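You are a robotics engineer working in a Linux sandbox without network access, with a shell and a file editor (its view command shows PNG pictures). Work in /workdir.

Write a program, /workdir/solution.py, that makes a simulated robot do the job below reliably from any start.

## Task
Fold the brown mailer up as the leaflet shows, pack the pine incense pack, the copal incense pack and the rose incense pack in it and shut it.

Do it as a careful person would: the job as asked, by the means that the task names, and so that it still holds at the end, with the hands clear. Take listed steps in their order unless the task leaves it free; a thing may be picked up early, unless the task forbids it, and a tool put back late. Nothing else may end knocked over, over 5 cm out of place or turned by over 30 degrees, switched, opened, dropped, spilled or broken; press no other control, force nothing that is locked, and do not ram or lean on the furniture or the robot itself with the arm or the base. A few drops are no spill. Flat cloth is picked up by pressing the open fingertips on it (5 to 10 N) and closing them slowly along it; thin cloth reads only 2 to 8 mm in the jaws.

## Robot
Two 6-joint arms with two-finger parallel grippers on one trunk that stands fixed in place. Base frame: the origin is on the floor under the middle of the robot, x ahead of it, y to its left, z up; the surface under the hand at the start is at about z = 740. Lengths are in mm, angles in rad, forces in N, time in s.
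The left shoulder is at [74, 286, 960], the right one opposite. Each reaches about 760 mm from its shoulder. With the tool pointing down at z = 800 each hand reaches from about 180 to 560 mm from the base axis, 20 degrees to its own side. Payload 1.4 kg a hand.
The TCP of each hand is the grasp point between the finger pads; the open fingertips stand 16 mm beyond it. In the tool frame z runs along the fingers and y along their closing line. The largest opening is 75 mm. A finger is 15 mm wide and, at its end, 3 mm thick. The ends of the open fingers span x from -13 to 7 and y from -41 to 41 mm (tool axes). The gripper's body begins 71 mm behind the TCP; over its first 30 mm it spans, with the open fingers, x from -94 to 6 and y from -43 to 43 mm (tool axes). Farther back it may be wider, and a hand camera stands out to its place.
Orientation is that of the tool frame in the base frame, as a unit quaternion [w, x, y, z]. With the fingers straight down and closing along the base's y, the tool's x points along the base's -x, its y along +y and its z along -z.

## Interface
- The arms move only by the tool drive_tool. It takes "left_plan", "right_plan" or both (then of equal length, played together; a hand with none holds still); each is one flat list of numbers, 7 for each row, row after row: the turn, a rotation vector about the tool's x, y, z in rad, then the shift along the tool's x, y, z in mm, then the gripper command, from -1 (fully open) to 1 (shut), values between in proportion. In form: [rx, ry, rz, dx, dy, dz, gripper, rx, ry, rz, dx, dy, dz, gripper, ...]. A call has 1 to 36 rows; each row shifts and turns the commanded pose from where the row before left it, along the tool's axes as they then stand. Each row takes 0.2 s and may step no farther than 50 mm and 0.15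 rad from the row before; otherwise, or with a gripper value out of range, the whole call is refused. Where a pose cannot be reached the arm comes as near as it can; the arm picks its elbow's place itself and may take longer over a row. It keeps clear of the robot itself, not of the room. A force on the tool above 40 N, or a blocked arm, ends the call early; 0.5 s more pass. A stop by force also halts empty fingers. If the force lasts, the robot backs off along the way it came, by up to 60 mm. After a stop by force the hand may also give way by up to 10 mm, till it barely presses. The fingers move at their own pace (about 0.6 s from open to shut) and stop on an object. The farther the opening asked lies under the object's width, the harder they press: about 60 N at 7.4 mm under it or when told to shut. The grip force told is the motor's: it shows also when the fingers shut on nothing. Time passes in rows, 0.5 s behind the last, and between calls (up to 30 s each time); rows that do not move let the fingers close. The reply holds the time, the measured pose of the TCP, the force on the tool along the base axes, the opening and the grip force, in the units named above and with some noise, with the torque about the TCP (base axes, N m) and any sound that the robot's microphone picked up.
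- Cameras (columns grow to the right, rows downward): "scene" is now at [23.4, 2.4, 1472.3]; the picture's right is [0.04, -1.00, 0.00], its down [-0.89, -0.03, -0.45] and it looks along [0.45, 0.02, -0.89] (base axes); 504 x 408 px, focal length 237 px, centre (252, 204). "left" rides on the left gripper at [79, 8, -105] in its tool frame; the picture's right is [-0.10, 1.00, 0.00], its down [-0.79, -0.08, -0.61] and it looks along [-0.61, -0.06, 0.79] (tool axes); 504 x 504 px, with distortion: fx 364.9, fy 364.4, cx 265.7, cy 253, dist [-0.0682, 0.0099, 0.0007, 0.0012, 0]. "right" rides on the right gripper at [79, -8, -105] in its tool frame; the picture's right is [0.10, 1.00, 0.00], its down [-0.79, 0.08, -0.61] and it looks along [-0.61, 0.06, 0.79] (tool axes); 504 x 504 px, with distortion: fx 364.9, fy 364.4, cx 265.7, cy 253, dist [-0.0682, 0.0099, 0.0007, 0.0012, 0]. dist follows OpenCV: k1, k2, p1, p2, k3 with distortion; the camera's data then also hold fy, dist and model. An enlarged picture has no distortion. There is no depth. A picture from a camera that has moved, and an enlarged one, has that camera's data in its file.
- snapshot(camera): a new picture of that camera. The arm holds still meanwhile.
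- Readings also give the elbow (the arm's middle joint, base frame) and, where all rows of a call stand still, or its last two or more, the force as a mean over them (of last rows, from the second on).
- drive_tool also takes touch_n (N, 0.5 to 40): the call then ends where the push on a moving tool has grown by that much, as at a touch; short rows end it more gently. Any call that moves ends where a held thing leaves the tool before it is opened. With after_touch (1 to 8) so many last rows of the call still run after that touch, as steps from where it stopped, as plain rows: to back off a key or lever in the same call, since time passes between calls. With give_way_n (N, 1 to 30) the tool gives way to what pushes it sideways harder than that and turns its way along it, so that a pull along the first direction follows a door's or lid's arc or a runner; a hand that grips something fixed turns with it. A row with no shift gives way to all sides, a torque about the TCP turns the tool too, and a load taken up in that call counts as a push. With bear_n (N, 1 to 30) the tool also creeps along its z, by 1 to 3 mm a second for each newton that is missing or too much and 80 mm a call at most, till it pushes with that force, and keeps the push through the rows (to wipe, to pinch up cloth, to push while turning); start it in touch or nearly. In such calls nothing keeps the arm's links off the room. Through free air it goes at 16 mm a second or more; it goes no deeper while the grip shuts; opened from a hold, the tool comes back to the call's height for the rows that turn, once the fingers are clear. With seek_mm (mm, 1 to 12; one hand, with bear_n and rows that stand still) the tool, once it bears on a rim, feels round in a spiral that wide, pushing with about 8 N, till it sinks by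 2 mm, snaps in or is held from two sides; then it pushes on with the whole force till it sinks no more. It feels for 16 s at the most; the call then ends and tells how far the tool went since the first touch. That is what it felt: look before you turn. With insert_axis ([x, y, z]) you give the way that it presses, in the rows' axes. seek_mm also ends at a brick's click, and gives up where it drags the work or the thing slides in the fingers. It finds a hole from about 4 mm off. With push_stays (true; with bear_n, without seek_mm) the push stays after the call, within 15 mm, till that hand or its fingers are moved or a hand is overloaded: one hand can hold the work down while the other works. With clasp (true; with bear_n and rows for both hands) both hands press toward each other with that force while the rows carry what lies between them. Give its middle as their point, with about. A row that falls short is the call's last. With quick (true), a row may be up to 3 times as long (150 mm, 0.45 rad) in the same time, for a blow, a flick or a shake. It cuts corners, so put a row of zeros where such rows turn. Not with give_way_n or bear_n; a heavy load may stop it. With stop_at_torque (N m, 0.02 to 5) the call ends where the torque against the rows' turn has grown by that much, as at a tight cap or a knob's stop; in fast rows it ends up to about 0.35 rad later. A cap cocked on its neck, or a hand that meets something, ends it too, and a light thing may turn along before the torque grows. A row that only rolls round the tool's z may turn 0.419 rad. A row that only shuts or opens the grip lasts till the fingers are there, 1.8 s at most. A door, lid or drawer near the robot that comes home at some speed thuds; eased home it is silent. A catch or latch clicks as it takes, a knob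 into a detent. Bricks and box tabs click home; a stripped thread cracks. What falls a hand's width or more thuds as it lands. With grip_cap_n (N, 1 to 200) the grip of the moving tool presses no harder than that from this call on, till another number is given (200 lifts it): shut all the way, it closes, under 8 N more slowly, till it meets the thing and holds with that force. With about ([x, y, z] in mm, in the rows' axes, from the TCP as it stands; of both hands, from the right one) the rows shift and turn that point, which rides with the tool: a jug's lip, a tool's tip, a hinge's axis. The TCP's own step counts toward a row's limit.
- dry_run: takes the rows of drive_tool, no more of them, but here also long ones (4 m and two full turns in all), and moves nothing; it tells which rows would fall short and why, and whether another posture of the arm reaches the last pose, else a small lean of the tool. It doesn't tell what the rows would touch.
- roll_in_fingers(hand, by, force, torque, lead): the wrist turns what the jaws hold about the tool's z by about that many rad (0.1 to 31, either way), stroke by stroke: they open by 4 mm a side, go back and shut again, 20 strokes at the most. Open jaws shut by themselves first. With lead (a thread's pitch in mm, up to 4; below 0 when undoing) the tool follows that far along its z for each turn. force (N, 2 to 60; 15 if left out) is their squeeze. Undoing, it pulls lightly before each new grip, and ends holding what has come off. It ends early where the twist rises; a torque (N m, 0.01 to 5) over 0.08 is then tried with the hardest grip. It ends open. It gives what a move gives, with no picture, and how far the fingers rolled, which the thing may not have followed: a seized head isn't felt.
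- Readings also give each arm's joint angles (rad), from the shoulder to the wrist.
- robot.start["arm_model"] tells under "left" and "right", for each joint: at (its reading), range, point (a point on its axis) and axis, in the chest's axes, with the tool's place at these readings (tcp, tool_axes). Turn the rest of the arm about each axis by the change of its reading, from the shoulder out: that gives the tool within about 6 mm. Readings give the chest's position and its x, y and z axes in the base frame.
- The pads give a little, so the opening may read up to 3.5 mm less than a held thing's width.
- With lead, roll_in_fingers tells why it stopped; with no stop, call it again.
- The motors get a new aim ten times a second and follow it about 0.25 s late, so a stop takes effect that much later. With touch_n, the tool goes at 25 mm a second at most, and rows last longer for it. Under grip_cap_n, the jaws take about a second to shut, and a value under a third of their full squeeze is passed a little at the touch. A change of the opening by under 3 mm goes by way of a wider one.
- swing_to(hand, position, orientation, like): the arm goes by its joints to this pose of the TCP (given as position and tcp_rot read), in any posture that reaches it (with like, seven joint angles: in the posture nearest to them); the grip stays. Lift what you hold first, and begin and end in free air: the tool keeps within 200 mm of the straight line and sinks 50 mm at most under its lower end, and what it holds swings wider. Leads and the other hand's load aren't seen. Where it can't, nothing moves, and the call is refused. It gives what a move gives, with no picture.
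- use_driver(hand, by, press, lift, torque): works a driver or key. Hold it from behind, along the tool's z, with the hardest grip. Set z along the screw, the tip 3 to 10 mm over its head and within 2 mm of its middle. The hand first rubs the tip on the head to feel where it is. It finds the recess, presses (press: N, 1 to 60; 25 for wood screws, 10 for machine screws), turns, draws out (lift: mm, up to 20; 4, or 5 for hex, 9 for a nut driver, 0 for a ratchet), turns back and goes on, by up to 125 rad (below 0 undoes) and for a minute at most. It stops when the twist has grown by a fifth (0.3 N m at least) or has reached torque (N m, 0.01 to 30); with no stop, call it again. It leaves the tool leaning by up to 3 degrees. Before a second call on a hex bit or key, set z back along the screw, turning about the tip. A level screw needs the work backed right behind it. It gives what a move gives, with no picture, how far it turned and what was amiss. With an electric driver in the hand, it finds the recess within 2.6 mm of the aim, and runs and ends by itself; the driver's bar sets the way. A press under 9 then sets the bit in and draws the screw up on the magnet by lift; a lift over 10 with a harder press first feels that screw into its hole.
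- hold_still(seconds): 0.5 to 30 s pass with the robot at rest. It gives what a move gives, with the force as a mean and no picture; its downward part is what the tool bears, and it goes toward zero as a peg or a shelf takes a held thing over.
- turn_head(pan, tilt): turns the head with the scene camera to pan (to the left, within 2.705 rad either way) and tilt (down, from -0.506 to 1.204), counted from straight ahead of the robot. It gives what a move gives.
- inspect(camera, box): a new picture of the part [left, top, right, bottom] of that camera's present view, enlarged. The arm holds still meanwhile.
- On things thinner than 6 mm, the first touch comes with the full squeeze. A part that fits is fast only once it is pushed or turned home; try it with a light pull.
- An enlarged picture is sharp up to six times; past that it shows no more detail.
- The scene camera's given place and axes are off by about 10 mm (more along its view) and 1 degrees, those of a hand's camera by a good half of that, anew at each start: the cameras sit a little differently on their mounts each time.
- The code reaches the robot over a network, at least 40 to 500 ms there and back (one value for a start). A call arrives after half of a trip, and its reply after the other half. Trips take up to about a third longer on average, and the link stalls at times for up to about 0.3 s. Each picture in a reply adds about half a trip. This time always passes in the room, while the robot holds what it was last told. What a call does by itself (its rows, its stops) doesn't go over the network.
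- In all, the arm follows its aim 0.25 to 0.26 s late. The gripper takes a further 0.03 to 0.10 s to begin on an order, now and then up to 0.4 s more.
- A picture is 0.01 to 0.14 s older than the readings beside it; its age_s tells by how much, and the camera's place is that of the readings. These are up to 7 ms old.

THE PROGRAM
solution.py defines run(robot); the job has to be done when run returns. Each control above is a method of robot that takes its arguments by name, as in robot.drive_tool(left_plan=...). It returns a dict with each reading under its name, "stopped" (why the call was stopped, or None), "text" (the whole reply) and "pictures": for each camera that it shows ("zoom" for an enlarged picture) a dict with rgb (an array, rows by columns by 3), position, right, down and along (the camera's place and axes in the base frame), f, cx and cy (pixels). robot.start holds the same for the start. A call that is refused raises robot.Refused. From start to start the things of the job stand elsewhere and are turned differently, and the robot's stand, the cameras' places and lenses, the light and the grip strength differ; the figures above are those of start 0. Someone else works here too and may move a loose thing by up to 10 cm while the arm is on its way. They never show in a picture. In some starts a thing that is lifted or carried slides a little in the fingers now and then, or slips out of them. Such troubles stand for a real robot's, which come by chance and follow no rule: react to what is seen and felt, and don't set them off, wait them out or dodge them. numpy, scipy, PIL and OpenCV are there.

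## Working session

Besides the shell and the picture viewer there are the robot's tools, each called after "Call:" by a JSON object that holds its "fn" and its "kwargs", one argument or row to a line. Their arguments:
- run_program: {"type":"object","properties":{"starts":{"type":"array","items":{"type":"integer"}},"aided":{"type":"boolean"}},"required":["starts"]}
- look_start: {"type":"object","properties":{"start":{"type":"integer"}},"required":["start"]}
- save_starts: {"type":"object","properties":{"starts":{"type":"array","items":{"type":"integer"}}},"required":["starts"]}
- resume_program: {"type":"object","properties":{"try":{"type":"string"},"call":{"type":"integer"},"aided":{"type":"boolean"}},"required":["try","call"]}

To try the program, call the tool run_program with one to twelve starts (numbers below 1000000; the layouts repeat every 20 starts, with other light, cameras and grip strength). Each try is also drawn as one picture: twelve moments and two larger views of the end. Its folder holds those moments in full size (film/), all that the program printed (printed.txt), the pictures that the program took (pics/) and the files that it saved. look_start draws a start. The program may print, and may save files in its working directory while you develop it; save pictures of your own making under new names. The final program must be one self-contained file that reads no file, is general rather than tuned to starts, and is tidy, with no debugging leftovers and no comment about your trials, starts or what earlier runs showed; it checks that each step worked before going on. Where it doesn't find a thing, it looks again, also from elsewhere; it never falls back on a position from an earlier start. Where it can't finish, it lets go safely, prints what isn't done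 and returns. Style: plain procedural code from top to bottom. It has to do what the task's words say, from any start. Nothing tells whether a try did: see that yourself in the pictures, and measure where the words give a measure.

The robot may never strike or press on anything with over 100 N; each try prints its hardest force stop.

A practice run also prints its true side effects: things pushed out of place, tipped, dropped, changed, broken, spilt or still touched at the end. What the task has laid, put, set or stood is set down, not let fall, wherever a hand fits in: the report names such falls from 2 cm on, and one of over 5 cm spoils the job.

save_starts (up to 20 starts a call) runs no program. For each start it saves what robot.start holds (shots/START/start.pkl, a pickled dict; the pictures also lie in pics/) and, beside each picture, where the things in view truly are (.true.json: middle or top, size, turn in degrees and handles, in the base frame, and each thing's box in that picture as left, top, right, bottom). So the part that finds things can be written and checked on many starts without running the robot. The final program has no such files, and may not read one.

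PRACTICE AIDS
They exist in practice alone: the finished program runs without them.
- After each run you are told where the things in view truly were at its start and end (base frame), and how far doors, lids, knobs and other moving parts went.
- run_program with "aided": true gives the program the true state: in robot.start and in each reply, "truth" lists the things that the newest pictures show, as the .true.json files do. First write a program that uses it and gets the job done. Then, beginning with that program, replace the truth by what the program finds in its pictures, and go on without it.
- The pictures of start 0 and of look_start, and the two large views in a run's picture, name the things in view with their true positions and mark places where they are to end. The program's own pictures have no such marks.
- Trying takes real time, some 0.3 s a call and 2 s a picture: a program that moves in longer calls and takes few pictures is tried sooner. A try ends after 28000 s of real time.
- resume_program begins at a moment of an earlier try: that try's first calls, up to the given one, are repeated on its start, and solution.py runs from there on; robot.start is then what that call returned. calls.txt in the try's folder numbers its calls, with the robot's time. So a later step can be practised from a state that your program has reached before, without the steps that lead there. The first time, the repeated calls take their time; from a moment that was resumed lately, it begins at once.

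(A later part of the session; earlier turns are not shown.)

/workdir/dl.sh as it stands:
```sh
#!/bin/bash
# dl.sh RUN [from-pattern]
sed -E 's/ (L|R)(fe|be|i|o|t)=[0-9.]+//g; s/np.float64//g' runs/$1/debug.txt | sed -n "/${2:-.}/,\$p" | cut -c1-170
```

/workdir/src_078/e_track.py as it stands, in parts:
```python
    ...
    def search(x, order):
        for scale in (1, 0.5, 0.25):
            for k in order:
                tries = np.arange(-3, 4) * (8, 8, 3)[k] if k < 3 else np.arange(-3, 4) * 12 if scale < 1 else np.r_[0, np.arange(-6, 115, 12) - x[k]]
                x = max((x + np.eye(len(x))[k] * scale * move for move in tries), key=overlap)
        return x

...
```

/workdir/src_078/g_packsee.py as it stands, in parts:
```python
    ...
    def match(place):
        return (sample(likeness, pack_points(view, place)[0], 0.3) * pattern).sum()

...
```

```bash
cd /workdir; for s in 168 176 178 169; do echo "#### $s"; ./dl.sh 078_start$s "== tops" | cut -c1-230 | head -48; done
```

```text
#### 168
== tops 744s call 375
   top [ -11.8 -110.6   69.8] B=90.1 F=79.6 Ltop=80.6 Rtop=83.9 | 380 4 741 yaw -92 tilt 0
   top [-12.5 112.4  69.6] B=90.0 F=79.6 Ltop=84.4 Rtop=82.3 | 380 4 741 yaw -92 tilt 0
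   locate [ 0.  -0.2  0. ] {'back': 91, 'lid': -1} missed 0.000
   true | 380 4 741 yaw -92 tilt 0 | mine [380.8   2.2  -2.5]
== folding the right wing 769s call 385
      live F=80.5 LID=1.2 Rw=122.9 | 382 4 741 yaw -92 tilt 0
   wing [-1.8  3.9  3.6] 7.8 F=81.1 LID=2.0 Rw=172.0 | 382 3 742 yaw -92 tilt 0
   wing back [ 1.3 -1.2  3.1] 45.9 F=81.0 Rw=105.7 | 382 2 741 yaw -93 tilt 0
      live B=89.5 F=81.0 Rw=94.6 | 382 2 741 yaw -93 tilt 0
   locate [ 1.7 -2.2 -0.7] {'right wing': 102, 'back': 91, 'lid': 0} missed 0.000
   true Rw=94.6 | 382 2 741 yaw -93 tilt 0 | mine [382.5   0.   -3.3]
== folding the left wing 807s call 403
      live F=81.6 Lw=128.4 LID=0.7 | 380 2 741 yaw -93 tilt 0
   wing [-1.  -5.5  2.3] 7.8 F=81.9 Lw=172.0 LID=3.5 | 380 2 741 yaw -93 tilt 0
   wing back [1.2 0.7 1.9] 45.9 F=81.7 Lw=107.5 | 380 3 742 yaw -93 tilt 0
      live B=87.4 F=81.7 Lw=94.5 Rw=94.6 | 380 3 741 yaw -93 tilt 0
   locate [-2.   1.1  0.3] {'left wing': 94, 'back': 95, 'lid': -9} missed 0.000
   true Lw=94.5 Rw=94.6 | 380 3 741 yaw -93 tilt 0 | mine [380.5   1.1  -3. ]
== folding the tuck flap 845s call 421
   tuck [ 5.9 -0.9 -1.1] 2.1 B=79.9 F=81.9 Lw=94.5 LID=4.6 Rw=94.5 TUCK=18.6 | 379 3 741 yaw -93 tilt 0
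   tuck [ 3.  -1.1 -0.8] 2.1 B=79.5 F=81.9 Lw=94.5 LID=2.9 TUCK=63.0 | 379 3 741 yaw -93 tilt 0
   tuck [ 2.  -0.7  0.7] 2.4 F=81.7 Lw=94.4 LID=4.3 TUCK=103.1 | 381 3 742 yaw -94 tilt 0
   upright [ 2.3 -0.6  1.2] 2.1 F=82.7 Lw=94.4 LID=9.1 Rw=94.5 TUCK=48.9 | 380 3 742 yaw -93 tilt 1
      live B=88.4 F=81.8 Lw=94.4 LID=1.2 Rw=94.5 | 379 4 741 yaw -93 tilt 0
   locate [ 0.7  0.1 -0.3] {'tuck': 48, 'back': 92, 'lid': -3} missed 0.000
   true Lw=94.4 Rw=94.5 | 380 4 741 yaw -93 tilt 0 | mine [381.2   1.2  -3.2]
== lowering the lid 891s call 443
   cradle (8, 66) [ 6.2 -1.   2.3] 66.0 B=88.4 Lw=94.4 LID=7.8 Rw=94.5 TUCK=66.2 | 379 4 742 yaw -93 tilt 0
   cradle (14, 82) [ 4.3 -0.4  7.2] 66.0 B=88.7 Lw=94.4 LID=12.1 Rw=94.5 TUCK=79.2 | 379 4 743 yaw -93 tilt 1
   cradle (17, 98) [ 0.9 -1.6  5.1] 66.0 B=91.1 F=81.6 Lw=94.4 LID=14.5 Rw=94.5 TUCK=93.1 | 379 4 741 yaw -93 tilt 0
   cradle (20, 116) [-0.7 -1.8  5.2] 48.3 B=91.1 F=81.6 Lw=94.4 LID=16.4 Rw=94.5 TUCK=110.9 | 379 4 741 yaw -93 tilt 0
   cradle (27, 119) [ 2.7 -1.  -1.8] 47.7 B=91.1 F=81.5 Lw=94.4 LID=20.6 Rw=94.5 TUCK=124.4 | 379 4 741 yaw -93 tilt 0
   cradle (36, 120) [ 6.1 -0.9  0.4] 48.0 B=91.1 F=81.5 Lw=94.4 LID=24.6 Rw=94.5 TUCK=128.9 | 379 4 741 yaw -93 tilt 0
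   cradle (45, 120) [11.9 -0.5  2. ] 49.5 B=91.1 F=81.4 Lw=94.4 LID=21.2 Rw=94.5 TUCK=133.5 | 377 4 741 yaw -93 tilt 0
   cradle (53, 119) [13.2 -0.2  3.7] 49.2 B=91.1 F=81.4 Lw=94.4 LID=25.8 Rw=94.5 TUCK=133.7 | 377 4 741 yaw -93 tilt 0
   cradle (60, 116) [ 7.4 -0.   1.9] 46.8 B=91.1 F=81.2 Lw=94.4 LID=22.8 Rw=94.5 TUCK=137.0 | 360 5 741 yaw -94 tilt 0
   lid 63 [-1.1  0.8 -1.7] B=91.1 F=81.2 Lw=94.3 LID=7.9 Rw=94.5 TUCK=138.2 | 341 7 741 yaw -93 tilt 0
   lid 70 [ 0.1  0.4 -6. ] B=91.1 F=81.1 Lw=94.3 LID=5.8 Rw=94.5 TUCK=95.4 | 336 8 741 yaw -93 tilt 0
   lid 84 [3.4 2.  1.6] B=91.0 F=81.0 Lw=94.3 LID=5.5 Rw=94.5 TUCK=97.2 | 336 8 742 yaw -93 tilt 0
   lid 90 [5.3 2.4 5.5] B=90.8 F=81.0 Lw=94.3 LID=5.7 Rw=94.5 TUCK=97.2 | 336 8 742 yaw -93 tilt 0
      live B=89.8 F=80.9 Lw=94.3 LID=6.1 Rw=94.4 TUCK=76.0 | 329 8 741 yaw -93 tilt 0
   locate [-49.8   4.4   0.4] {'back': 85, 'lid': 88} missed 0.101
   locate [-40.2   1.8   0.7] {'back': 62, 'lid': 91} missed 0.000
   true Lw=94.3 Rw=94.4 | 329 7 741 yaw -93 tilt 0 | mine [341.    3.   -2.6]
== front {'front': (71.0), 'lid': (49.0)} 928s call 465
FAILED the tuck flap didn't go in behind the front wall ([("front {'front': (71.0), 'lid': (49.0)}", 928.1)], ['shut_lid:2096'])
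#### 176
== tops 648s call 388
   top [ -10.4 -110.4   71.5] B=90.2 F=79.5 Ltop=80.2 Rtop=84.0 | 367 -6 741 yaw -96 tilt 0
   top [-16.  111.2  69. ] B=90.2 F=79.5 Ltop=84.4 Rtop=82.7 | 367 -6 741 yaw -96 tilt 0
   locate [-0.   0.   0.1] {'back': 91, 'lid': -1} missed 0.000
   true | 367 -6 741 yaw -96 tilt 0 | mine [372.4  -4.6  -4.9]
== folding the right wing 670s call 398
      live F=81.2 LID=1.2 Rw=125.9 | 365 -6 741 yaw -95 tilt 0
   wing [-0.8  3.8  3.9] 7.8 F=81.7 LID=2.4 Rw=172.0 | 365 -6 742 yaw -95 tilt 0
   wing back [ 0.2 -1.1  2.8] 46.3 F=81.9 Rw=104.6 | 365 -7 741 yaw -96 tilt 0
      live B=88.1 F=81.9 Rw=92.7 | 365 -7 741 yaw -96 tilt 0
   locate [-2.2 -0.9 -0.2] {'right wing': 94, 'back': 89, 'lid': 0} missed 0.000
   true Rw=92.7 | 365 -7 741 yaw -96 tilt 0 | mine [370.1  -5.5  -5.1]
== folding the left wing 702s call 416
      live F=82.2 Lw=124.9 LID=1.2 | 364 -7 741 yaw -96 tilt 0
   wing [-0.6 -5.   5.6] 7.8 F=82.3 Lw=172.0 LID=2.2 | 364 -7 742 yaw -96 tilt 0
   wing back [2.6 2.1 2.2] 46.3 F=82.3 Lw=110.7 | 363 -5 741 yaw -96 tilt 0
      live F=82.3 Lw=92.3 Rw=92.7 | 363 -5 741 yaw -96 tilt 0
   locate [-1.5  1.8  0.3] {'left wing': 92, 'back': 91, 'lid': 0} missed 0.000
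   true Lw=92.3 Rw=92.7 | 363 -5 741 yaw -96 tilt 0 | mine [368.6  -3.7  -4.9]
== folding the tuck flap 734s call 434
   tuck [ 7.2 -0.   3.3] 2.1 B=81.4 F=82.0 Lw=92.2 LID=4.5 Rw=92.6 TUCK=17.0 | 362 -5 741 yaw -96 tilt 0
   tuck [ 2.4 -0.3  1.3] 2.1 F=82.1 Lw=92.2 LID=5.6 Rw=92.6 TUCK=60.4 | 362 -5 741 yaw -96 tilt 0
   tuck [-0.7 -0.6 -2.1] 2.6 F=82.1 Lw=92.2 LID=6.5 Rw=92.6 TUCK=100.2 | 364 -5 742 yaw -97 tilt 0
   upright [ 3.4 -0.3  2.4] 2.1 F=83.5 Lw=92.3 LID=8.8 Rw=92.6 TUCK=46.4 | 363 -4 743 yaw -96 tilt 1
      live B=91.0 F=82.3 Lw=92.3 LID=1.1 Rw=92.6 | 363 -4 741 yaw -96 tilt 0
   locate [ 0.1  0.9 -0.7] {'tuck': 69, 'back': 92, 'lid': 0} missed 0.000
   true Lw=92.3 Rw=92.6 | 363 -4 741 yaw -96 tilt 0 | mine [368.7  -2.8  -5.6]
== lowering the lid 775s call 456
   cradle (8, 66) [ 7.5 -1.7  3.8] 66.0 B=91.0 Lw=92.3 LID=7.4 Rw=92.6 TUCK=61.0 | 363 -4 741 yaw -96 tilt 0
   cradle (14, 82) [ 6.3 -1.7  8.1] 66.0 B=91.1 Lw=92.3 LID=12.7 Rw=92.6 TUCK=74.9 | 363 -4 742 yaw -96 tilt 1
   cradle (17, 98) [ 1.5 -1.8  6.8] 66.0 B=91.1 F=82.1 Lw=92.3 LID=18.4 Rw=92.6 TUCK=88.7 | 363 -4 741 yaw -96 tilt 0
   cradle (20, 116) [-3.3 -2.2  3. ] 48.4 B=91.1 F=82.1 Lw=92.3 LID=22.1 Rw=92.6 TUCK=108.2 | 363 -4 741 yaw -96 tilt 0
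   cradle (27, 119) [ 0.6 -1.5 -0.1] 46.8 B=91.1 F=82.0 Lw=92.3 LID=24.7 Rw=92.6 TUCK=119.9 | 363 -4 741 yaw -96 tilt 0
   cradle (36, 120) [ 6.1 -0.8  1.9] 51.5 B=91.1 F=81.9 Lw=92.2 LID=24.0 Rw=92.6 TUCK=126.2 | 362 -4 741 yaw -96 tilt 0
   cradle (45, 120) [12.9  0.   3.1] 46.3 B=91.1 F=81.8 Lw=92.2 LID=22.6 Rw=92.6 TUCK=137.1 | 359 -3 741 yaw -96 tilt 0
   cradle (53, 119) [ 0.7  1.6 -5.7] 51.5 B=91.1 F=81.5 Lw=92.2 LID=18.5 Rw=92.6 TUCK=127.1 | 336 1 741 yaw -97 tilt 0
   cradle (60, 116) [ 4.2  1.4 -3.7] 51.2 B=91.1 F=81.4 Lw=92.2 LID=20.2 Rw=92.6 TUCK=127.4 | 336 1 741 yaw -97 tilt 0
   lid 63 [ 4.9  1.7 -0.8] B=91.1 F=81.4 Lw=92.2 LID=2.9 Rw=92.6 TUCK=127.3 | 329 3 741 yaw -97 tilt 0
   lid 70 [ 0.3  0.6 -6.7] B=89.5 F=81.2 Lw=92.2 LID=7.2 Rw=92.6 TUCK=81.6 | 316 5 741 yaw -96 tilt 0
   lid 84 [4.1 2.5 3. ] B=89.4 F=81.2 Lw=92.2 LID=6.8 Rw=92.6 TUCK=81.9 | 316 5 742 yaw -96 tilt 0
   lid 90 [7.6 3.1 6.8] B=89.1 F=81.1 Lw=92.2 LID=10.1 Rw=92.6 TUCK=82.1 | 316 5 744 yaw -96 tilt 3
      live B=88.1 F=81.0 Lw=92.1 LID=8.1 Rw=92.5 TUCK=73.0 | 314 6 741 yaw -96 tilt 0
   locate [-13.8   5.4   0.9] {'back': 87, 'lid': 87} missed 0.090
   locate [-45.1   9.4   0.5] {'back': 57, 'lid': 88} missed 0.000
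   true Lw=92.1 Rw=92.5 | 314 5 741 yaw -96 tilt 0 | mine [323.6   6.6  -5.1]
== front None 809s call 479
FAILED the tuck flap didn't go in behind the front wall ([('front None', 809.4)], ['shut_lid:2096'])
#### 178
== tops 788s call 435
   top [ -14.  -111.2   69.5] B=90.3 F=79.8 Ltop=80.3 Rtop=84.5 | 376 1 741 yaw -94 tilt 0
   top [-15.6 109.3  67.8] B=90.2 F=79.8 Ltop=84.6 Rtop=83.3 | 376 1 741 yaw -94 tilt 0
   locate [ 0.2 -0.  -0.1] {'back': 91, 'lid': -1} missed 0.000
   true | 376 1 741 yaw -94 tilt 0 | mine [373.5  -0.2  -4.1]
== folding the right wing 812s call 445
      live F=81.1 LID=0.8 Rw=125.2 | 375 1 741 yaw -93 tilt 0
   wing [-0.6  5.6  3.2] 7.2 F=81.2 LID=2.9 Rw=172.0 | 375 1 742 yaw -93 tilt 0
   wing back [ 1.8 -2.5  2.2] 46.5 F=81.2 Rw=105.9 | 374 0 741 yaw -94 tilt 0
      live B=87.6 F=81.2 Rw=91.5 | 374 0 741 yaw -94 tilt 0
   locate [-1.8 -0.7 -0.2] {'right wing': 93, 'back': 89, 'lid': 0} missed 0.000
   true Rw=91.5 | 374 0 741 yaw -94 tilt 0 | mine [371.8  -0.9  -4.3]
== folding the left wing 848s call 463
      live F=81.9 Lw=122.1 LID=0.8 | 374 0 741 yaw -94 tilt 0
   wing [-1.9 -4.5  3.5] 7.4 F=82.0 Lw=172.0 LID=2.6 | 374 0 742 yaw -94 tilt 0
   wing back [2.  2.7 1.7] 46.5 F=81.9 Lw=107.5 | 374 1 741 yaw -93 tilt 0
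      live B=89.5 F=81.9 Lw=93.3 Rw=91.4 | 374 1 741 yaw -93 tilt 0
   locate [-0.4  1.2  0.4] {'left wing': 92, 'back': 91, 'lid': 0} missed 0.000
   true Lw=93.3 Rw=91.4 | 374 1 741 yaw -93 tilt 0 | mine [371.4   0.3  -3.9]
== folding the tuck flap 884s call 481
   tuck [7.6 1.1 1.9] 2.1 B=82.0 F=81.7 Lw=93.3 LID=3.6 Rw=91.4 TUCK=18.1 | 373 2 741 yaw -94 tilt 0
   tuck [ 3.   1.  -0.1] 2.1 B=80.2 F=81.7 Lw=93.3 LID=4.8 TUCK=61.9 | 373 2 741 yaw -94 tilt 0
   tuck [ 1.4  0.5 -3.6] 2.7 B=79.9 F=81.7 Lw=93.3 LID=6.1 TUCK=101.3 | 374 2 742 yaw -94 tilt 0
   upright [3.1 1.9 1.5] 2.1 F=82.5 Lw=93.3 LID=9.2 Rw=91.4 TUCK=47.5 | 374 2 742 yaw -94 tilt 1
      live B=91.0 F=82.0 Lw=93.3 LID=1.4 Rw=91.4 | 374 2 741 yaw -94 tilt 0
   locate [-0.4  0.7 -0.7] {'tuck': 44, 'back': 92, 'lid': 1} missed 0.000
   true Lw=93.3 Rw=91.4 | 374 2 741 yaw -94 tilt 0 | mine [371.    1.   -4.6]
== lowering the lid 929s call 503
   cradle (8, 66) [ 6.1 -2.1  4.2] 66.1 B=91.0 Lw=93.3 LID=7.2 Rw=91.4 TUCK=60.9 | 374 2 741 yaw -94 tilt 0
   cradle (14, 82) [ 2.9 -0.7  7.6] 66.1 B=91.1 Lw=93.3 LID=12.3 Rw=91.4 TUCK=76.1 | 373 2 742 yaw -94 tilt 1
   cradle (17, 98) [-0.2 -0.   7.5] 66.1 B=91.1 F=81.9 Lw=93.3 LID=16.6 Rw=91.4 TUCK=89.6 | 373 2 741 yaw -94 tilt 0
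   cradle (20, 116) [-3.6 -0.7  6.3] 48.3 B=91.1 F=81.9 Lw=93.3 LID=18.9 Rw=91.4 TUCK=107.8 | 373 2 741 yaw -94 tilt 0
   cradle (27, 119) [-0.5 -0.2 -0.9] 50.4 B=91.1 F=81.9 Lw=93.3 LID=22.7 Rw=91.4 TUCK=120.6 | 373 2 741 yaw -94 tilt 0
   cradle (36, 120) [ 6.3  0.2 -0.3] 48.3 B=91.1 F=81.8 Lw=93.3 LID=23.4 Rw=91.4 TUCK=130.9 | 372 2 741 yaw -94 tilt 0
   cradle (45, 120) [8.7 0.2 1.1] 49.6 B=91.1 F=81.8 Lw=93.2 LID=18.0 Rw=91.4 TUCK=133.8 | 363 3 741 yaw -95 tilt 0
   cradle (53, 119) [8.8 0.2 1.1] 49.0 B=91.1 F=81.7 Lw=93.2 LID=23.9 Rw=91.4 TUCK=133.8 | 362 4 741 yaw -95 tilt 0
   cradle (60, 116) [ 3.1  1.2 -0.5] 46.0 B=91.1 F=81.7 Lw=93.2 LID=20.8 Rw=91.4 TUCK=137.2 | 346 6 741 yaw -95 tilt 0
   lid 63 [-0.6  2.1 -2.9] B=91.1 F=81.6 Lw=93.2 LID=6.7 Rw=91.4 TUCK=138.1 | 334 8 741 yaw -94 tilt 0
   lid 70 [-2.5  3.2 -6.5] B=90.8 F=81.6 Lw=93.2 LID=4.8 Rw=91.4 TUCK=93.2 | 327 9 741 yaw -94 tilt 0
   lid 84 [2.7 3.5 4. ] B=90.7 F=81.6 Lw=93.2 LID=4.2 Rw=91.4 TUCK=93.5 | 327 9 742 yaw -94 tilt 0
   lid 90 [4.  3.9 7.8] B=90.7 F=81.5 Lw=93.2 LID=5.2 Rw=91.4 TUCK=93.6 | 327 9 742 yaw -94 tilt 1
      live B=89.7 F=81.5 Lw=93.2 LID=6.0 Rw=91.3 TUCK=74.8 | 322 8 741 yaw -94 tilt 0
   locate [-49.4   7.2   1. ] {'back': 80, 'lid': 88} missed 0.106
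   locate [-48.8   6.1   0.7] {'back': 91, 'lid': 87} missed 0.000
   true Lw=93.2 Rw=91.3 | 322 8 741 yaw -94 tilt 0 | mine [322.2   7.1  -3.9]
== front {'front': (79.0), 'lid': (64.0)} 966s call 525
FAILED the tuck flap didn't go in behind the front wall ([("front {'front': (79.0), 'lid': (64.0)}", 965.7)], ['shut_lid:2096'])
#### 169
== tops 802s call 411
   top [ -14.  -110.6   70.2] B=90.1 F=79.4 Ltop=80.6 Rtop=83.2 | 382 -4 741 yaw -95 tilt 0
   top [-13.8 111.8  70.1] B=90.0 F=79.4 Ltop=84.1 Rtop=82.3 | 382 -4 741 yaw -95 tilt 0
   locate [0.2 0.  0. ] {'back': 90, 'lid': 0} missed 0.000
   true | 382 -4 741 yaw -95 tilt 0 | mine [379.6  -3.8  -4.4]
== folding the right wing 826s call 421
      live F=81.2 LID=0.9 Rw=126.1 | 381 -4 741 yaw -94 tilt 0
   wing [-1.6  4.3  0.5] 7.5 F=81.4 LID=3.1 Rw=172.0 | 381 -4 742 yaw -94 tilt 0
   wing back [ 0.7 -2.7 -0. ] 46.0 F=81.4 Rw=107.1 | 381 -5 741 yaw -95 tilt 0
      live B=88.2 F=81.4 Rw=93.8 | 381 -5 741 yaw -95 tilt 0
   locate [-1.5 -1.2 -0.2] {'right wing': 95, 'back': 89, 'lid': 0} missed 0.000
   true Rw=93.8 | 381 -5 741 yaw -95 tilt 0 | mine [378.1  -5.   -4.6]
== folding the left wing 864s call 439
      live F=81.3 Lw=123.8 LID=1.3 | 380 -5 741 yaw -95 tilt 0
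   wing [-1.5 -4.6  7.2] 7.8 F=81.5 Lw=172.0 LID=2.3 | 380 -5 741 yaw -95 tilt 0
   wing back [2.1 3.3 3.7] 46.5 F=81.4 Lw=109.9 | 380 -3 741 yaw -94 tilt 0
      live B=89.5 F=81.4 Lw=95.1 Rw=93.7 | 380 -3 741 yaw -94 tilt 0
   locate [-1.1  1.4  0.4] {'left wing': 93, 'back': 90, 'lid': 1} missed 0.000
   true Lw=95.1 Rw=93.7 | 380 -3 741 yaw -94 tilt 0 | mine [377.   -3.5  -4.2]
== folding the tuck flap 903s call 457
   tuck [ 5.5 -0.7  3.2] 2.1 B=81.3 F=81.2 Lw=95.1 LID=3.9 Rw=93.7 TUCK=18.2 | 379 -3 741 yaw -95 tilt 0
   tuck [ 1.1 -1.1  0.4] 2.1 F=81.2 Lw=95.1 LID=4.9 Rw=93.7 TUCK=61.4 | 379 -3 741 yaw -95 tilt 0
   tuck [-2.6 -1.3 -3.5] 2.6 F=81.2 Lw=95.0 LID=5.5 Rw=93.7 TUCK=102.6 | 380 -4 742 yaw -96 tilt 0
   upright [ 0.6 -0.6  2.6] 2.1 F=81.7 Lw=95.0 LID=8.9 Rw=93.7 TUCK=47.9 | 379 -3 742 yaw -95 tilt 0
      live B=90.7 F=81.6 Lw=95.0 LID=1.3 Rw=93.7 | 379 -3 741 yaw -95 tilt 0
   locate [-0.5  0.2 -0.2] {'tuck': 47, 'back': 92, 'lid': 0} missed 0.000
   true Lw=95.0 Rw=93.7 | 379 -3 741 yaw -95 tilt 0 | mine [376.5  -3.3  -4.4]
== lowering the lid 948s call 479
   cradle (8, 66) [ 5.7 -1.4  7.5] 66.0 B=90.7 Lw=95.0 LID=6.3 Rw=93.7 TUCK=60.7 | 379 -3 741 yaw -95 tilt 0
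   cradle (14, 82) [ 5.2 -1.1 12.3] 66.0 B=90.7 Lw=95.0 LID=10.4 Rw=93.7 TUCK=73.9 | 379 -3 742 yaw -95 tilt 1
   cradle (17, 98) [ 1.2 -1.4  9.4] 66.0 B=91.1 Lw=95.0 LID=14.0 Rw=93.7 TUCK=89.7 | 379 -3 741 yaw -95 tilt 0
   cradle (20, 116) [-0.3 -1.9  9. ] 48.1 B=91.1 F=81.5 Lw=95.0 LID=17.2 Rw=93.7 TUCK=107.0 | 379 -3 741 yaw -95 tilt 0
   cradle (27, 119) [-1.  -1.7  3.5] 48.4 B=91.1 F=81.5 Lw=94.6 LID=23.7 Rw=93.7 TUCK=115.7 | 379 -3 741 yaw -95 tilt 0
   cradle (36, 120) [ 1.8 -1.8  4.1] 48.4 B=91.1 F=81.5 Lw=94.6 LID=29.1 Rw=93.7 TUCK=121.2 | 378 -3 741 yaw -95 tilt 0
   cradle (45, 120) [ 2.4 -2.2  5.9] 48.6 B=91.1 F=81.4 Lw=94.6 LID=35.1 Rw=93.7 TUCK=122.4 | 378 -3 741 yaw -95 tilt 0
   cradle (53, 119) [ 2.6 -2.4  6.4] 48.6 B=91.1 F=81.4 Lw=94.6 LID=41.4 Rw=93.7 TUCK=122.5 | 378 -3 741 yaw -95 tilt 0
   cradle (60, 116) [-1.3 -1.8 -0.4] 46.3 B=91.1 F=81.4 Lw=94.6 LID=56.2 Rw=93.7 TUCK=116.3 | 378 -3 741 yaw -95 tilt 0
   lid 63 [-4.6 -1.  -5.1] B=91.1 F=79.7 Lw=94.6 LID=66.4 Rw=93.7 TUCK=100.2 | 378 -2 741 yaw -95 tilt 0
   lid 70 [ 3.7 -1.  -2.5] B=90.9 F=79.5 Lw=94.6 LID=65.9 Rw=93.7 TUCK=99.9 | 378 -2 741 yaw -95 tilt 0
   lid 84 [ 4.2 -0.9 -8.9] B=90.9 F=79.4 Lw=94.6 LID=92.0 Rw=93.7 TUCK=87.4 | 378 -2 741 yaw -95 tilt 0
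   lid 90 [ 5.2 -1.2 -6.1] B=90.9 F=79.4 Lw=94.6 LID=92.0 Rw=93.6 TUCK=87.4 | 378 -2 741 yaw -95 tilt 0
      live B=90.9 F=79.4 Lw=94.6 LID=81.0 TUCK=94.8 | 378 -3 741 yaw -95 tilt 0
   locate [-1.6  0.  -0.1] {'back': 90, 'lid': 88} missed 0.002
   true | 378 -3 741 yaw -95 tilt 0 | mine [374.9  -3.3  -4.5]
== front {'front': (79.0), 'lid': (82.0)} 985s call 500
   front [-47.6  -9.   55. ] [ 0.9  5.7 70.5] B=91.1 F=89.3 Lw=94.6 LID=91.8 Rw=93.6 TUCK=87.8 | 378 -3 741 yaw -95 tilt 0
      live B=91.1 F=86.4 Lw=94.6 LID=91.8 Rw=93.6 TUCK=87.8 | 378 -3 741 yaw -95 tilt 0
   top [-12.7 110.9  71.8] B=91.1 F=85.2 Lw=94.6 Ltop=90.0 LID=91.7 TUCK=87.8 | 378 -3 741 yaw -95 tilt 0
```

```bash
cd /workdir && cat > cr.py <<'EOF'
import sys,re,glob
for d in sys.argv[1:]:
    L=open(d+'/debug.txt').read().split('\n'); out=[]; last=''
    for l in L:
        if l.startswith('== lowering'): out.append('\n   '+last+' >>')
        if l.startswith('   true'):
            m=re.search(r'\| (\d+) (-?\d+) \d+ yaw (-?\d+).*mine \[\s*([\d.]+)\s+(-?[\d.]+)\s+(-?[\d.]+)',l)
            if m: last='dx%+.0f dy%+.0f'%(float(m[4])-int(m[1]),float(m[5])-int(m[2]))
        m=re.match(r'   cradle \((\d+), \d+\) \[(.*?)\] ([\d.]+)',l)
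        if m and int(m[1])>=17:
            g=lambda k:(re.search(k+r'=(-?[\d.]+)',l) or [0,'0'])[1]
            v=[float(x) for x in m[2].split()]
            out.append('%2.0f/%3.0f(%+3.0f,%+3.0f)'%(float(g('LID')),float(g('TUCK')),v[0],v[2]))
    if out: print(d[5:],' '.join(out))
EOF
python3 cr.py runs/077_start* runs/078_start*; diff src_077/i_shut.py src/i_shut.py
```

```text
077_start127 
   dx-6 dy-5 >> 14/ 93( +5, +8) 15/112( +1, +7) 22/114( -0, +5) 28/114( +0,+10) 38/114( -2, +8) 50/114( -2, +3) 62/108( -4, -2)
077_start140 
   dx-4 dy-5 >> 18/ 90( -0, +6) 23/107( -6, +3) 30/114( -5, -0) 37/114( -4, +2) 47/116( -4, -1) 56/112( -6, -2) 63/108( -4, -2)
077_start141 
   dx-7 dy+1 >> 16/ 91( +2, +7) 17/111( -0, +5) 31/110( -4, +0) 36/116( -1, +1) 43/118( +0, +2) 52/114( -2, +1) 60/113( -1, -2)
077_start143 
   dx+10 dy-8 >> 15/ 91( +3, +9) 16/110( -1, +8) 23/114( -1, +6) 31/114( -2, +7) 48/108( -3, +2) 60/102( -6, -2) 68/100( -5, -5)
077_start145 
   dx-8 dy+3 >> 17/ 89( +3, +8) 19/110( -3, +5) 26/114( -2, +3) 32/114( -2, +6) 47/115( -4, -0) 58/110( -6, -2) 64/107( -6, -4)
077_start146 
   dx-7 dy-7 >> 15/ 92( +2, +7) 16/112( +0, +5) 23/114( -1, +4) 41/109( -5, -0) 54/108( -5, -4) 63/104( -6, -6) 68/ 99( -4, -5)
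077_start148 
   dx+1 dy-1 >> 14/ 94( +4, +7) 15/111( +2, +8) 24/114( +0, +4) 13/139( +4, -3) 14/133( -4,-12) 12/ 99( -6,-13) 13/100( -1,-10)
077_start152 
   dx+1 dy+3 >> 16/ 89( -0, +8) 18/107( -3, +9) 26/114( -3, +3) 34/114( -2, +4) 44/114( -3, +2) 57/109( -7, -1) 69/101( -7, -6)
077_start159 
   dx-6 dy+3 >> 16/ 90( +2, +8) 17/110( -2, +6) 26/114( -3, +0) 42/110( -4, -2) 52/107( -5, -2) 64/104( -6, -5) 67/100( -6, -4)
078_start166 
   dx-6 dy+8 >> 14/ 92( +0, +6) 15/109( -1, +7) 22/123( +2, -1) 23/129( +5, +1) 22/134(+10, +2) 25/134(+12, +4) 19/137( -5, -6) 
   dx-7 dy+8 >> 10/107( -4, +6) 13/134( -5, +1) 10/136(-10,-13)  9/123(-12,-18)  8/111(-12,-18)  8/ 83(-10,-11)  8/ 81( -8, -8)
078_start167 
   dx-6 dy+0 >> 19/ 91( +1, +6) 25/108( -6, +1) 34/116( -6, -7) 38/122( -2, -3) 37/125( +3, +2) 43/127( +3, +3) 44/130( +4, +4)
078_start168 
   dx+1 dy-3 >> 14/ 93( +1, +5) 16/111( -1, +5) 21/124( +3, -2) 25/129( +6, +0) 21/134(+12, +2) 26/134(+13, +4) 23/137( +7, +2)
078_start169 
   dx-2 dy-0 >> 14/ 90( +1, +9) 17/107( -0, +9) 24/116( -1, +4) 29/121( +2, +4) 35/122( +2, +6) 41/122( +3, +6) 56/116( -1, -0)
078_start170 
   dx-6 dy-3 >> 18/ 88( -0, +7) 20/103( -4, +8) 29/114( -5, -1) 34/119( -3, +0) 39/120( -0, +4) 47/119( -1, +3) 54/118( -2, +3)
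078_start173 
   dx-3 dy+2 >> 16/ 94( +2, +3) 18/112( -0, +3) 32/110( -5, -0) 36/115( -1, +1) 45/115( -2, +2) 56/106( -5, -2) 66/101( -6, -3)
078_start175 
   dx+1 dy-5 >> 17/ 89( +2, +8) 20/106( -3, +7) 26/120( -0, -1) 27/129( +5, +1) 26/130( +9, +3) 21/133( +5, -6) 16/134( -5,-12)
078_start176 
   dx+6 dy+1 >> 18/ 89( +2, +7) 22/108( -3, +3) 25/120( +1, -0) 24/126( +6, +2) 23/137(+13, +3) 18/127( +1, -6) 20/127( +4, -4)
078_start178 
   dx-3 dy-1 >> 17/ 90( -0, +8) 19/108( -4, +6) 23/121( -0, -1) 23/131( +6, -0) 18/134( +9, +1) 24/134( +9, +1) 21/137( +3, -0)
129c129
<     The other hand guides the wing that stands farther out past its side wall."""
---
>     If a wing stands out a little, the other hand guides it past its side wall."""
131c131
<     hand = OTHER[guide]
---
>     hand, needed = OTHER[guide], rig["folds"][guide + " wing"] < 88
134c134
<         return box_goal(rig, mirrored(guide, (14, out, 93)), leaning(guide, 68, 100, 90), 0.0)
---
>         return box_goal(rig, mirrored(guide, (14, out if needed else 190, 93)), leaning(guide, 68, 100, 90), 0.0)
140c140
<     for step, out in zip(CRADLE, (116, 104, 97, 97, 99, 125, 150, 170, 190)):
---
>     for step, out in zip(CRADLE, (116, 106, 101, 101, 104, 125, 150, 170, 190)):
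147d146
<     rig["folds"].update(lid=88.0, tuck=90.0)
153c152
<         return box_goal(rig, (u, -40, 56), leaning("right", 40, 160, 80), 0.0, vec(force, 0, -0.3 * force))
---
>         return box_goal(rig, (u, -4, 56), leaning("right", 40, 160, 80), 0.0, vec(force, 0, -0.3 * force))
155c154
<     hold_down(rig, "left", (-2, 50), leaning("left", 25, 80, 90), 22, level=77)
---
>     hold_down(rig, "left", (8, 2), leaning("left", 25, 80, 90), 22, level=77)
```

```bash
cd /workdir && for s in 166 175 167; do echo "#### $s"; ./dl.sh 078_start$s "== folding the tuck" | cut -c1-200 | head -60; done
```

```text
#### 166
== folding the tuck flap 746s call 425
   tuck [ 5.4 -1.  -1.1] 2.2 B=80.2 F=81.8 Lw=91.9 LID=4.9 Rw=92.8 TUCK=18.4 | 386 -6 741 yaw -95 tilt 0
   tuck [ 4.6 -0.3 -2.6] 2.2 B=79.6 F=81.8 Lw=91.9 LID=5.0 TUCK=61.7 | 386 -6 741 yaw -95 tilt 0
   tuck [ 1.5 -0.  -3.4] 2.4 F=81.8 Lw=91.8 LID=4.0 TUCK=103.9 | 387 -6 741 yaw -96 tilt 0
   upright [ 3.2  0.1 -1.3] 2.2 F=82.9 Lw=91.9 LID=8.9 Rw=92.8 TUCK=48.3 | 386 -6 742 yaw -95 tilt 1
      live B=89.7 F=82.3 Lw=91.9 LID=1.3 Rw=92.8 | 386 -6 741 yaw -95 tilt 0
   locate [ 0.5 -0.2 -0.2] {'tuck': 48, 'back': 91, 'lid': 0} missed 0.000
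   true Rw=92.8 | 386 -6 741 yaw -95 tilt 0 | mine [379.8   2.1  -4.3]
== lowering the lid 788s call 447
   cradle (8, 66) [ 7.8 -1.3  5.2] 66.2 B=89.7 Lw=91.9 LID=7.1 Rw=92.8 TUCK=61.9 | 386 -6 742 yaw -95 tilt 0
   cradle (14, 82) [5.8 0.5 8.6] 66.2 B=89.8 Lw=91.8 LID=11.4 Rw=92.8 TUCK=76.8 | 386 -6 741 yaw -95 tilt 0
   cradle (17, 98) [ 0.5 -0.4  6.2] 66.2 B=91.1 F=82.1 Lw=91.8 LID=13.9 Rw=92.8 TUCK=92.2 | 386 -6 741 yaw -95 tilt 0
   cradle (20, 116) [-0.8 -0.2  7.4] 48.3 B=91.1 F=82.1 Lw=91.8 LID=15.4 Rw=92.8 TUCK=109.2 | 386 -6 741 yaw -95 tilt 0
   cradle (27, 119) [ 2.1 -0.2 -1. ] 46.7 B=91.1 F=82.0 Lw=91.8 LID=21.9 Rw=92.8 TUCK=123.2 | 386 -6 741 yaw -95 tilt 0
   cradle (36, 120) [5.3 0.1 1.1] 48.3 B=91.1 F=81.9 Lw=91.8 LID=22.8 Rw=92.8 TUCK=129.3 | 384 -6 741 yaw -95 tilt 0
   cradle (45, 120) [10.1  0.8  2.3] 48.9 B=91.1 F=81.9 Lw=91.8 LID=22.0 Rw=92.8 TUCK=134.3 | 381 -5 741 yaw -96 tilt 0
   cradle (53, 119) [12.3  1.   4. ] 48.9 B=91.1 F=81.8 Lw=91.8 LID=25.2 Rw=92.8 TUCK=134.2 | 381 -5 741 yaw -96 tilt 0
   cradle (60, 116) [-5.2  0.6 -6.5] 45.4 B=91.1 F=81.7 Lw=91.8 LID=18.9 Rw=92.8 TUCK=136.9 | 347 -2 741 yaw -95 tilt 0
   lid 63 [-16.2  -0.4 -10.6] B=86.6 F=81.6 Lw=91.8 LID=4.6 Rw=92.8 TUCK=135.1 | 322 1 741 yaw -95 tilt 0
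   lid 70 [-10.3   0.4  -5.9] B=83.5 F=81.5 Lw=91.8 LID=5.5 Rw=92.8 TUCK=87.1 | 321 1 742 yaw -95 tilt 0
   lid 84 [-4.2  2.7  3. ] B=83.4 F=81.5 Lw=91.8 LID=6.9 Rw=92.8 TUCK=86.5 | 321 1 743 yaw -95 tilt 2
   lid 90 [4.7 3.7 3.9] B=83.4 F=81.5 Lw=91.8 LID=16.6 Rw=92.8 TUCK=86.5 | 322 1 750 yaw -95 tilt 10
      live B=82.5 F=81.4 Lw=91.8 LID=8.0 Rw=92.7 TUCK=80.5 | 321 1 741 yaw -95 tilt 0
   locate [-63.1   5.3  -1.8] {'back': 87, 'lid': 88} missed 0.127
   locate [-65.    5.9  -0.2] {'back': 90, 'lid': 88} missed 0.130
   locate [-26.8   1.8   1.7] {'lid': 99, 'tuck': 10, 'back': 80} missed 0.109
   locate [-66.7   5.8  -0.3] {'lid': -5, 'tuck': 64, 'back': 90} missed 0.000
   true Lw=91.8 Rw=92.7 | 320 1 741 yaw -96 tilt 0 | mine [313.1   7.9  -4.6]
== turning the tray back 827s call 472
STOPPED turn_back the front wall isn't in the jaws
 left aim [-47.  20.   5.] at [-37.3  14.3  24.7] F [-1.3, 2.8, 10.3] gap 0.0  
 right aim [  44.7 -344.3  160. ] at [  42.7 -344.1  158.2] F [-1.2, -0.1, -0.6] gap 74.5  
   locate [ -0.5 -79.5   4.6] {'back': 88, 'lid': -5} missed 0.384
   locate [   1.1 -145.7    4.8] {'back': 88, 'lid': -3} missed 0.007
   true Rw=92.2 | 320 -146 741 yaw -90 tilt 0 | mine [ 314.2 -137.9    0.2]
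== turning the tray back 846s call 482
STOPPED turn_back the front wall isn't in the jaws
 left aim [-47.  20.   5.] at [-44.8  13.4  71.1] F [-2.6, 2.7, 18.8] gap 0.0  
 right aim [  15.  -198.3  160. ] at [  13.8 -198.3  157.2] F [-0.8, -0.5, 0.2] gap 74.5  
   locate [  1.9 -92.    1. ] {'back': 86, 'lid': -1} missed 0.082
   locate [  3. -95.   1.] {'back': 85, 'lid': 4} missed 0.044
   true Rw=92.0 TUCK=80.5 | 321 -240 741 yaw -89 tilt 0 | mine [ 317.2 -232.8    1.2]
== turning the tray back 866s call 493
STOPPED turn_back the front wall isn't in the jaws
 left aim [-47.  20.   5.] at [-76.   76.8  63.6] F [-3.8, 4.7, 14.3] gap 0.0  
 right aim [   9.1 -176.3  160. ] at [  11.  -176.9  161.8] F [0.5, -0.4, 0.8] gap 74.5  
   locate [ 4.1  3.1 -1.9] {'back': 82, 'lid': 6} missed 0.002
   true Rw=91.8 | 325 -238 741 yaw -91 tilt 0 | mine [ 321.3 -229.7   -0.7]
== turning the tray back 886s call 503
   box [ 307.8 -181.2   -0.2] 2.2 B=80.7 F=87.1 Lw=90.8 Rw=91.7 | 311 -240 741 yaw -91 tilt 0
   box [389.9 -13.1  -4.4] 2.2 B=80.6 F=87.9 Lw=90.8 LID=8.4 | 391 -76 741 yaw -96 tilt 0
   locate [ -1.8 -57.5  -0.2] {'back': 82, 'lid': 7} missed 0.033
   locate [ -0.8 -57.   -0.3] {'back': 84, 'lid': 6} missed 0.000
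   true Rw=91.7 | 394 -80 741 yaw -95 tilt 0 | mine [389.2 -70.1  -4.7]
== turning the tray back 913s call 518
   box [390.4 -75.1  -4.7] 2.2 B=80.6 F=89.0 Lw=90.7 LID=9.3 Rw=91.6 | 388 -155 741 yaw -96 tilt 0
   box [385.3  -2.5  -4.4] 2.2 B=80.6 F=88.9 Lw=90.7 LID=9.6 | 385 -83 741 yaw -96 tilt 0
   locate [ -5.9 -70.8  -0.3] {'back': 83, 'lid': 6} missed 0.048
   locate [ -5.6 -71.   -0.3] {'back': 84, 'lid': 6} missed 0.001
   true Rw=91.6 | 385 -83 741 yaw -96 tilt 0 | mine [379.7 -73.5  -4.7]
#### 175
== folding the tuck flap 770s call 432
   tuck [ 6.7 -1.5  2.1] 2.2 B=81.5 F=81.2 Lw=93.2 LID=3.6 Rw=92.9 TUCK=17.7 | 378 1 741 yaw -93 tilt 0
   tuck [ 3.  -1.6 -0.1] 2.2 B=79.7 F=81.2 Lw=93.2 LID=5.0 TUCK=61.5 | 378 1 741 yaw -93 tilt 0
   tuck [ 0.5 -2.3 -2.8] 2.6 B=79.6 F=81.1 Lw=93.1 LID=5.2 TUCK=102.2 | 379 1 741 yaw -93 tilt 0
   upright [ 2.7 -0.7 -0.3] 2.2 F=82.3 Lw=93.2 LID=8.8 Rw=92.9 TUCK=47.3 | 379 1 742 yaw -93 tilt 1
      live B=90.3 F=81.3 Lw=93.2 LID=1.3 Rw=92.9 | 379 1 741 yaw -93 tilt 0
   locate [ 1.3  0.4 -0.7] {'tuck': 46, 'back': 91, 'lid': 1} missed 0.000
   true Lw=93.2 Rw=92.9 | 379 1 741 yaw -93 tilt 0 | mine [379.7  -4.2  -3. ]
== lowering the lid 811s call 454
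   cradle (8, 66) [6.4 1.2 4. ] 65.9 B=90.3 Lw=93.2 LID=7.6 Rw=92.9 TUCK=62.3 | 379 1 742 yaw -93 tilt 0
   cradle (14, 82) [4.9 0.9 7.5] 65.9 B=91.1 Lw=93.2 LID=12.2 Rw=92.9 TUCK=76.1 | 379 1 742 yaw -93 tilt 1
   cradle (17, 98) [2.  0.2 7.6] 65.9 B=91.1 F=81.1 Lw=93.2 LID=17.0 Rw=92.9 TUCK=89.4 | 379 1 741 yaw -93 tilt 0
   cradle (20, 116) [-2.8  0.8  6.7] 48.6 B=91.1 F=81.1 Lw=93.2 LID=19.8 Rw=92.9 TUCK=106.4 | 379 1 741 yaw -93 tilt 0
   cradle (27, 119) [-0.1  0.7 -1.3] 47.4 B=91.1 F=81.0 Lw=93.2 LID=25.7 Rw=92.8 TUCK=119.7 | 378 1 741 yaw -93 tilt 0
   cradle (36, 120) [4.9 0.4 0.7] 46.1 B=91.1 F=80.9 Lw=93.1 LID=26.8 Rw=92.8 TUCK=128.7 | 377 2 741 yaw -93 tilt 0
   cradle (45, 120) [8.7 1.8 2.8] 52.5 B=91.1 F=80.9 Lw=93.1 LID=25.7 Rw=92.8 TUCK=129.6 | 377 2 741 yaw -93 tilt 0
   cradle (53, 119) [ 4.6  0.5 -5.5] 49.0 B=91.1 F=80.7 Lw=93.1 LID=20.6 Rw=92.8 TUCK=132.6 | 356 1 741 yaw -94 tilt 0
   cradle (60, 116) [ -5.1  -5.8 -12.3] 47.4 B=91.1 F=80.5 Lw=93.1 LID=15.7 Rw=92.8 TUCK=134.0 | 331 -2 741 yaw -93 tilt 0
   lid 63 [ -7.8  -2.9 -10.9] B=89.7 F=80.5 Lw=93.1 LID=1.6 Rw=92.8 TUCK=130.9 | 326 1 742 yaw -94 tilt 0
   lid 70 [-2.6 -2.6 -5.8] B=84.9 F=80.4 Lw=93.0 LID=8.2 Rw=92.8 TUCK=84.6 | 322 3 741 yaw -94 tilt 0
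   lid 84 [ 2.9 -1.8  3.2] B=84.9 F=80.4 Lw=93.0 LID=8.4 Rw=92.8 TUCK=84.1 | 322 3 742 yaw -94 tilt 1
   lid 90 [14.7 -0.7  3.5] B=84.7 F=80.3 Lw=93.0 LID=22.0 Rw=92.8 TUCK=84.1 | 323 2 751 yaw -94 tilt 12
      live B=83.6 F=80.2 Lw=93.0 LID=9.7 Rw=92.7 TUCK=78.1 | 322 3 741 yaw -94 tilt 0
   locate [-56.2   0.9  -1. ] {'back': 90, 'lid': 88} missed 0.113
   locate [-53.6   0.1  -1.6] {'back': 90, 'lid': 88} missed 0.116
   locate [-6.8 -1.4 -0.6] {'lid': 100, 'tuck': 10, 'back': 87} missed 0.094
   locate [-56.8   0.5  -1.1] {'lid': 0, 'tuck': 68, 'back': 90} missed 0.000
   true Lw=93.0 Rw=92.7 | 322 2 741 yaw -94 tilt 0 | mine [322.9  -3.7  -4.1]
== turning the tray back 854s call 482
STOPPED turn_back the front wall isn't in the jaws
 left aim [-47.  20.   5.] at [-38.4  18.9  26.8] F [-1.2, 4.8, 11.1] gap 0.0  
 right aim [  31.3 -337.   160. ] at [  30.6 -337.1  160.8] F [-0.2, -0.2, -0.3] gap 74.9  
   locate [  0.6 -99.9  -0.2] {'back': 88, 'lid': -1} missed 0.339
   locate [  -2.1 -146.6    0. ] {'back': 87, 'lid': 1} missed 0.001
   true LID=9.7 Rw=92.4 TUCK=78.0 | 320 -146 741 yaw -94 tilt 0 | mine [ 320.8 -150.3   -4.1]
== turning the tray back 874s call 492
STOPPED turn_back the front wall isn't in the jaws
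 left aim [-47.  20.   5.] at [-45.3  19.4  29.3] F [-1.5, 2.9, 6.7] gap 0.0  
 right aim [  22.8 -190.4  160. ] at [  22.3 -190.5  160.3] F [-0.2, -0.8, -1.1] gap 74.9  
   locate [  -2.2 -287.6    4.9] {'back': 87, 'lid': 1} missed 0.201
   locate [  -4.5 -136.5    6.4] {'back': 81, 'lid': 10} missed 0.000
   true LID=10.6 Rw=92.6 TUCK=78.2 | 315 -282 741 yaw -88 tilt 0 | mine [ 316.2 -286.7    2.3]
== turning the tray back 896s call 503
STOPPED turn_back the front wall isn't in the jaws
 left aim [-47.  20.   5.] at [-79.  126.5   1.4] F [0.5, 0.2, -0.1] gap 0.0  
 right aim [   8.6 -128.8  160. ] at [   9.9 -128.7  162.5] F [-0.3, -0.4, 0.9] gap 74.9  
   locate [ 9.1 -3.6 -3.2] {'back': 80, 'lid': 11} missed 0.000
   true Rw=92.5 | 324 -285 741 yaw -91 tilt 0 | mine [ 325.3 -290.3   -0.9]
== turning the tray back 916s call 512
STOPPED turn_back the front wall isn't in the jaws
 left aim [-47.  20.   5.] at [-81.  121.1   8.6] F [0.3, -1.9, -0.7] gap 0.0  
 right aim [   7.7 -193.   160. ] at [   8.2 -192.1  165.8] F [-1.5, 0.7, 0.2] gap 74.9  
   locate [ 3.1 -0.2 -1.9] {'back': 80, 'lid': 11} missed 0.000
   true Rw=92.5 | 327 -285 741 yaw -93 tilt 0 | mine [ 328.4 -290.6   -2.8]
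== turning the tray back 937s call 522
STOPPED turn_back the front wall isn't in the jaws
 left aim [-47.  20.   5.] at [-85.9 121.4   1.1] F [0.3, -0.4, 0.8] gap 0.0  
 right aim [  11.2 -194.3  160. ] at [   9.3 -198.8  164.4] F [0.3, 0.9, 0.9] gap 74.9  
FAILED too many stops ([('turning the tray back', 937.1)], ['shut_lid:2090', 'repeat:1919', 'attempt:1903', 'ALARM:2207'])
#### 167
== folding the tuck flap 722s call 419
   tuck [5.7 0.4 3.9] 2.0 B=81.1 F=81.9 Lw=93.8 LID=4.0 Rw=91.7 TUCK=18.2 | 382 -2 741 yaw -94 tilt 0
   tuck [ 0.8 -0.4  0.8] 2.0 B=79.7 F=81.8 Lw=93.8 LID=4.8 TUCK=62.4 | 382 -2 741 yaw -94 tilt 0
   tuck [-1.3  0.3 -4.1] 2.7 B=79.7 F=81.5 Lw=93.7 LID=7.0 TUCK=101.6 | 384 -2 742 yaw -96 tilt 0
   upright [0.  1.1 2.5] 2.3 F=81.6 Lw=93.8 LID=9.4 Rw=91.7 TUCK=48.5 | 382 -2 742 yaw -94 tilt 0
      live B=90.4 F=81.6 Lw=93.8 LID=1.4 Rw=91.7 | 381 -2 741 yaw -94 tilt 0
   locate [-0.5 -0.2  0.1] {'tuck': 47, 'back': 91, 'lid': 0} missed 0.000
   true Lw=93.8 Rw=91.7 | 381 -2 741 yaw -94 tilt 0 | mine [375.4  -1.8  -4. ]
== lowering the lid 764s call 441
   cradle (8, 66) [ 5.7 -0.4  2.1] 65.9 B=90.4 Lw=93.8 LID=8.0 Rw=91.7 TUCK=64.3 | 381 -2 741 yaw -94 tilt 0
   cradle (14, 82) [ 5.2 -0.4  5.3] 65.9 B=91.1 Lw=93.8 LID=13.3 Rw=91.7 TUCK=77.8 | 381 -2 742 yaw -94 tilt 0
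   cradle (17, 98) [1.  1.2 5.6] 65.9 B=91.1 F=81.3 Lw=93.8 LID=19.0 Rw=91.7 TUCK=90.6 | 381 -2 741 yaw -94 tilt 0
   cradle (20, 116) [-5.7  1.2  1.1] 48.0 B=91.1 F=81.3 Lw=93.7 LID=24.8 Rw=91.7 TUCK=107.7 | 381 -2 741 yaw -94 tilt 0
   cradle (27, 119) [-5.6  2.3 -6.6] 47.6 B=91.1 F=81.2 Lw=93.7 LID=34.1 Rw=91.7 TUCK=116.5 | 381 -2 741 yaw -94 tilt 0
   cradle (36, 120) [-2.2  1.8 -3. ] 46.4 B=91.1 F=81.1 Lw=93.7 LID=37.5 Rw=91.7 TUCK=121.9 | 380 -2 741 yaw -94 tilt 0
   cradle (45, 120) [2.7 2.2 1.9] 49.1 B=91.1 F=81.0 Lw=93.7 LID=37.3 Rw=91.7 TUCK=124.8 | 380 -2 741 yaw -94 tilt 0
   cradle (53, 119) [3.2 0.3 3.1] 47.2 B=91.1 F=80.9 Lw=93.7 LID=42.9 Rw=91.7 TUCK=127.0 | 380 -2 741 yaw -94 tilt 0
   cradle (60, 116) [ 4.4 -0.6  4.4] 44.9 B=91.1 F=80.8 Lw=93.7 LID=44.2 Rw=91.7 TUCK=130.5 | 376 -2 741 yaw -94 tilt 0
   lid 63 [ 3.4 -0.2  6. ] B=91.1 F=80.7 Lw=93.7 LID=42.7 Rw=91.7 TUCK=119.2 | 374 -2 741 yaw -94 tilt 0
   lid 70 [ 9.  -0.7  3.5] B=91.1 F=80.7 Lw=93.7 LID=40.9 Rw=91.7 TUCK=101.5 | 367 -1 741 yaw -95 tilt 0
   lid 84 [12.6 -1.3 11. ] B=91.1 F=80.6 Lw=93.7 LID=44.9 Rw=91.7 TUCK=99.8 | 367 -1 741 yaw -95 tilt 0
   lid 90 [12.9 -1.1 11.3] B=91.1 F=79.8 Lw=93.7 LID=51.9 Rw=91.7 TUCK=95.7 | 367 -1 741 yaw -95 tilt 0
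      live B=91.1 F=79.8 Lw=93.6 LID=29.7 Rw=91.6 TUCK=81.7 | 358 1 741 yaw -95 tilt 0
   locate [-23.5   9.7  -1.5] {'back': 87, 'lid': 88} missed 0.001
   true Lw=93.4 | 358 8 741 yaw -96 tilt 0 | mine [351.9   7.8  -5.5]
== front {'front': (80.0), 'lid': (74.0)} 799s call 464
   front [-33.7 -15.4  60.4] [-55.9  36.   24.3] B=91.1 F=79.7 Lw=93.0 LID=67.7 Rw=91.1 TUCK=75.5 | 389 -127 741 yaw -99 tilt 0
      live B=91.1 F=79.7 Lw=93.0 LID=38.4 Rw=91.1 TUCK=75.3 | 394 -137 741 yaw -100 tilt 0
   top [-74.9 130.6  26.4] B=91.1 F=79.7 Lw=93.0 Ltop=80.3 LID=38.4 Rw=91.1 TUCK=75.3 | 394 -137 741 yaw -100 tilt 0
   top [ -57.  -140.4   27.5] F=79.7 Lw=93.0 Ltop=80.3 LID=37.1 Rw=91.1 TUCK=76.1 | 400 -141 741 yaw -98 tilt 0
   locate [  46.4 -110.9   -2.1] {'back': 88, 'lid': 87} missed 0.158
   locate [  44.6 -148.1   -2. ] {'back': 94, 'lid': 87} missed 0.000
   true Rw=91.1 TUCK=76.1 | 400 -141 741 yaw -98 tilt 0 | mine [ 396.5 -140.3   -7.5]
== front None 839s call 486
FAILED the tuck flap didn't go in behind the front wall ([('front None', 838.8)], ['shut_lid:2096'])
```

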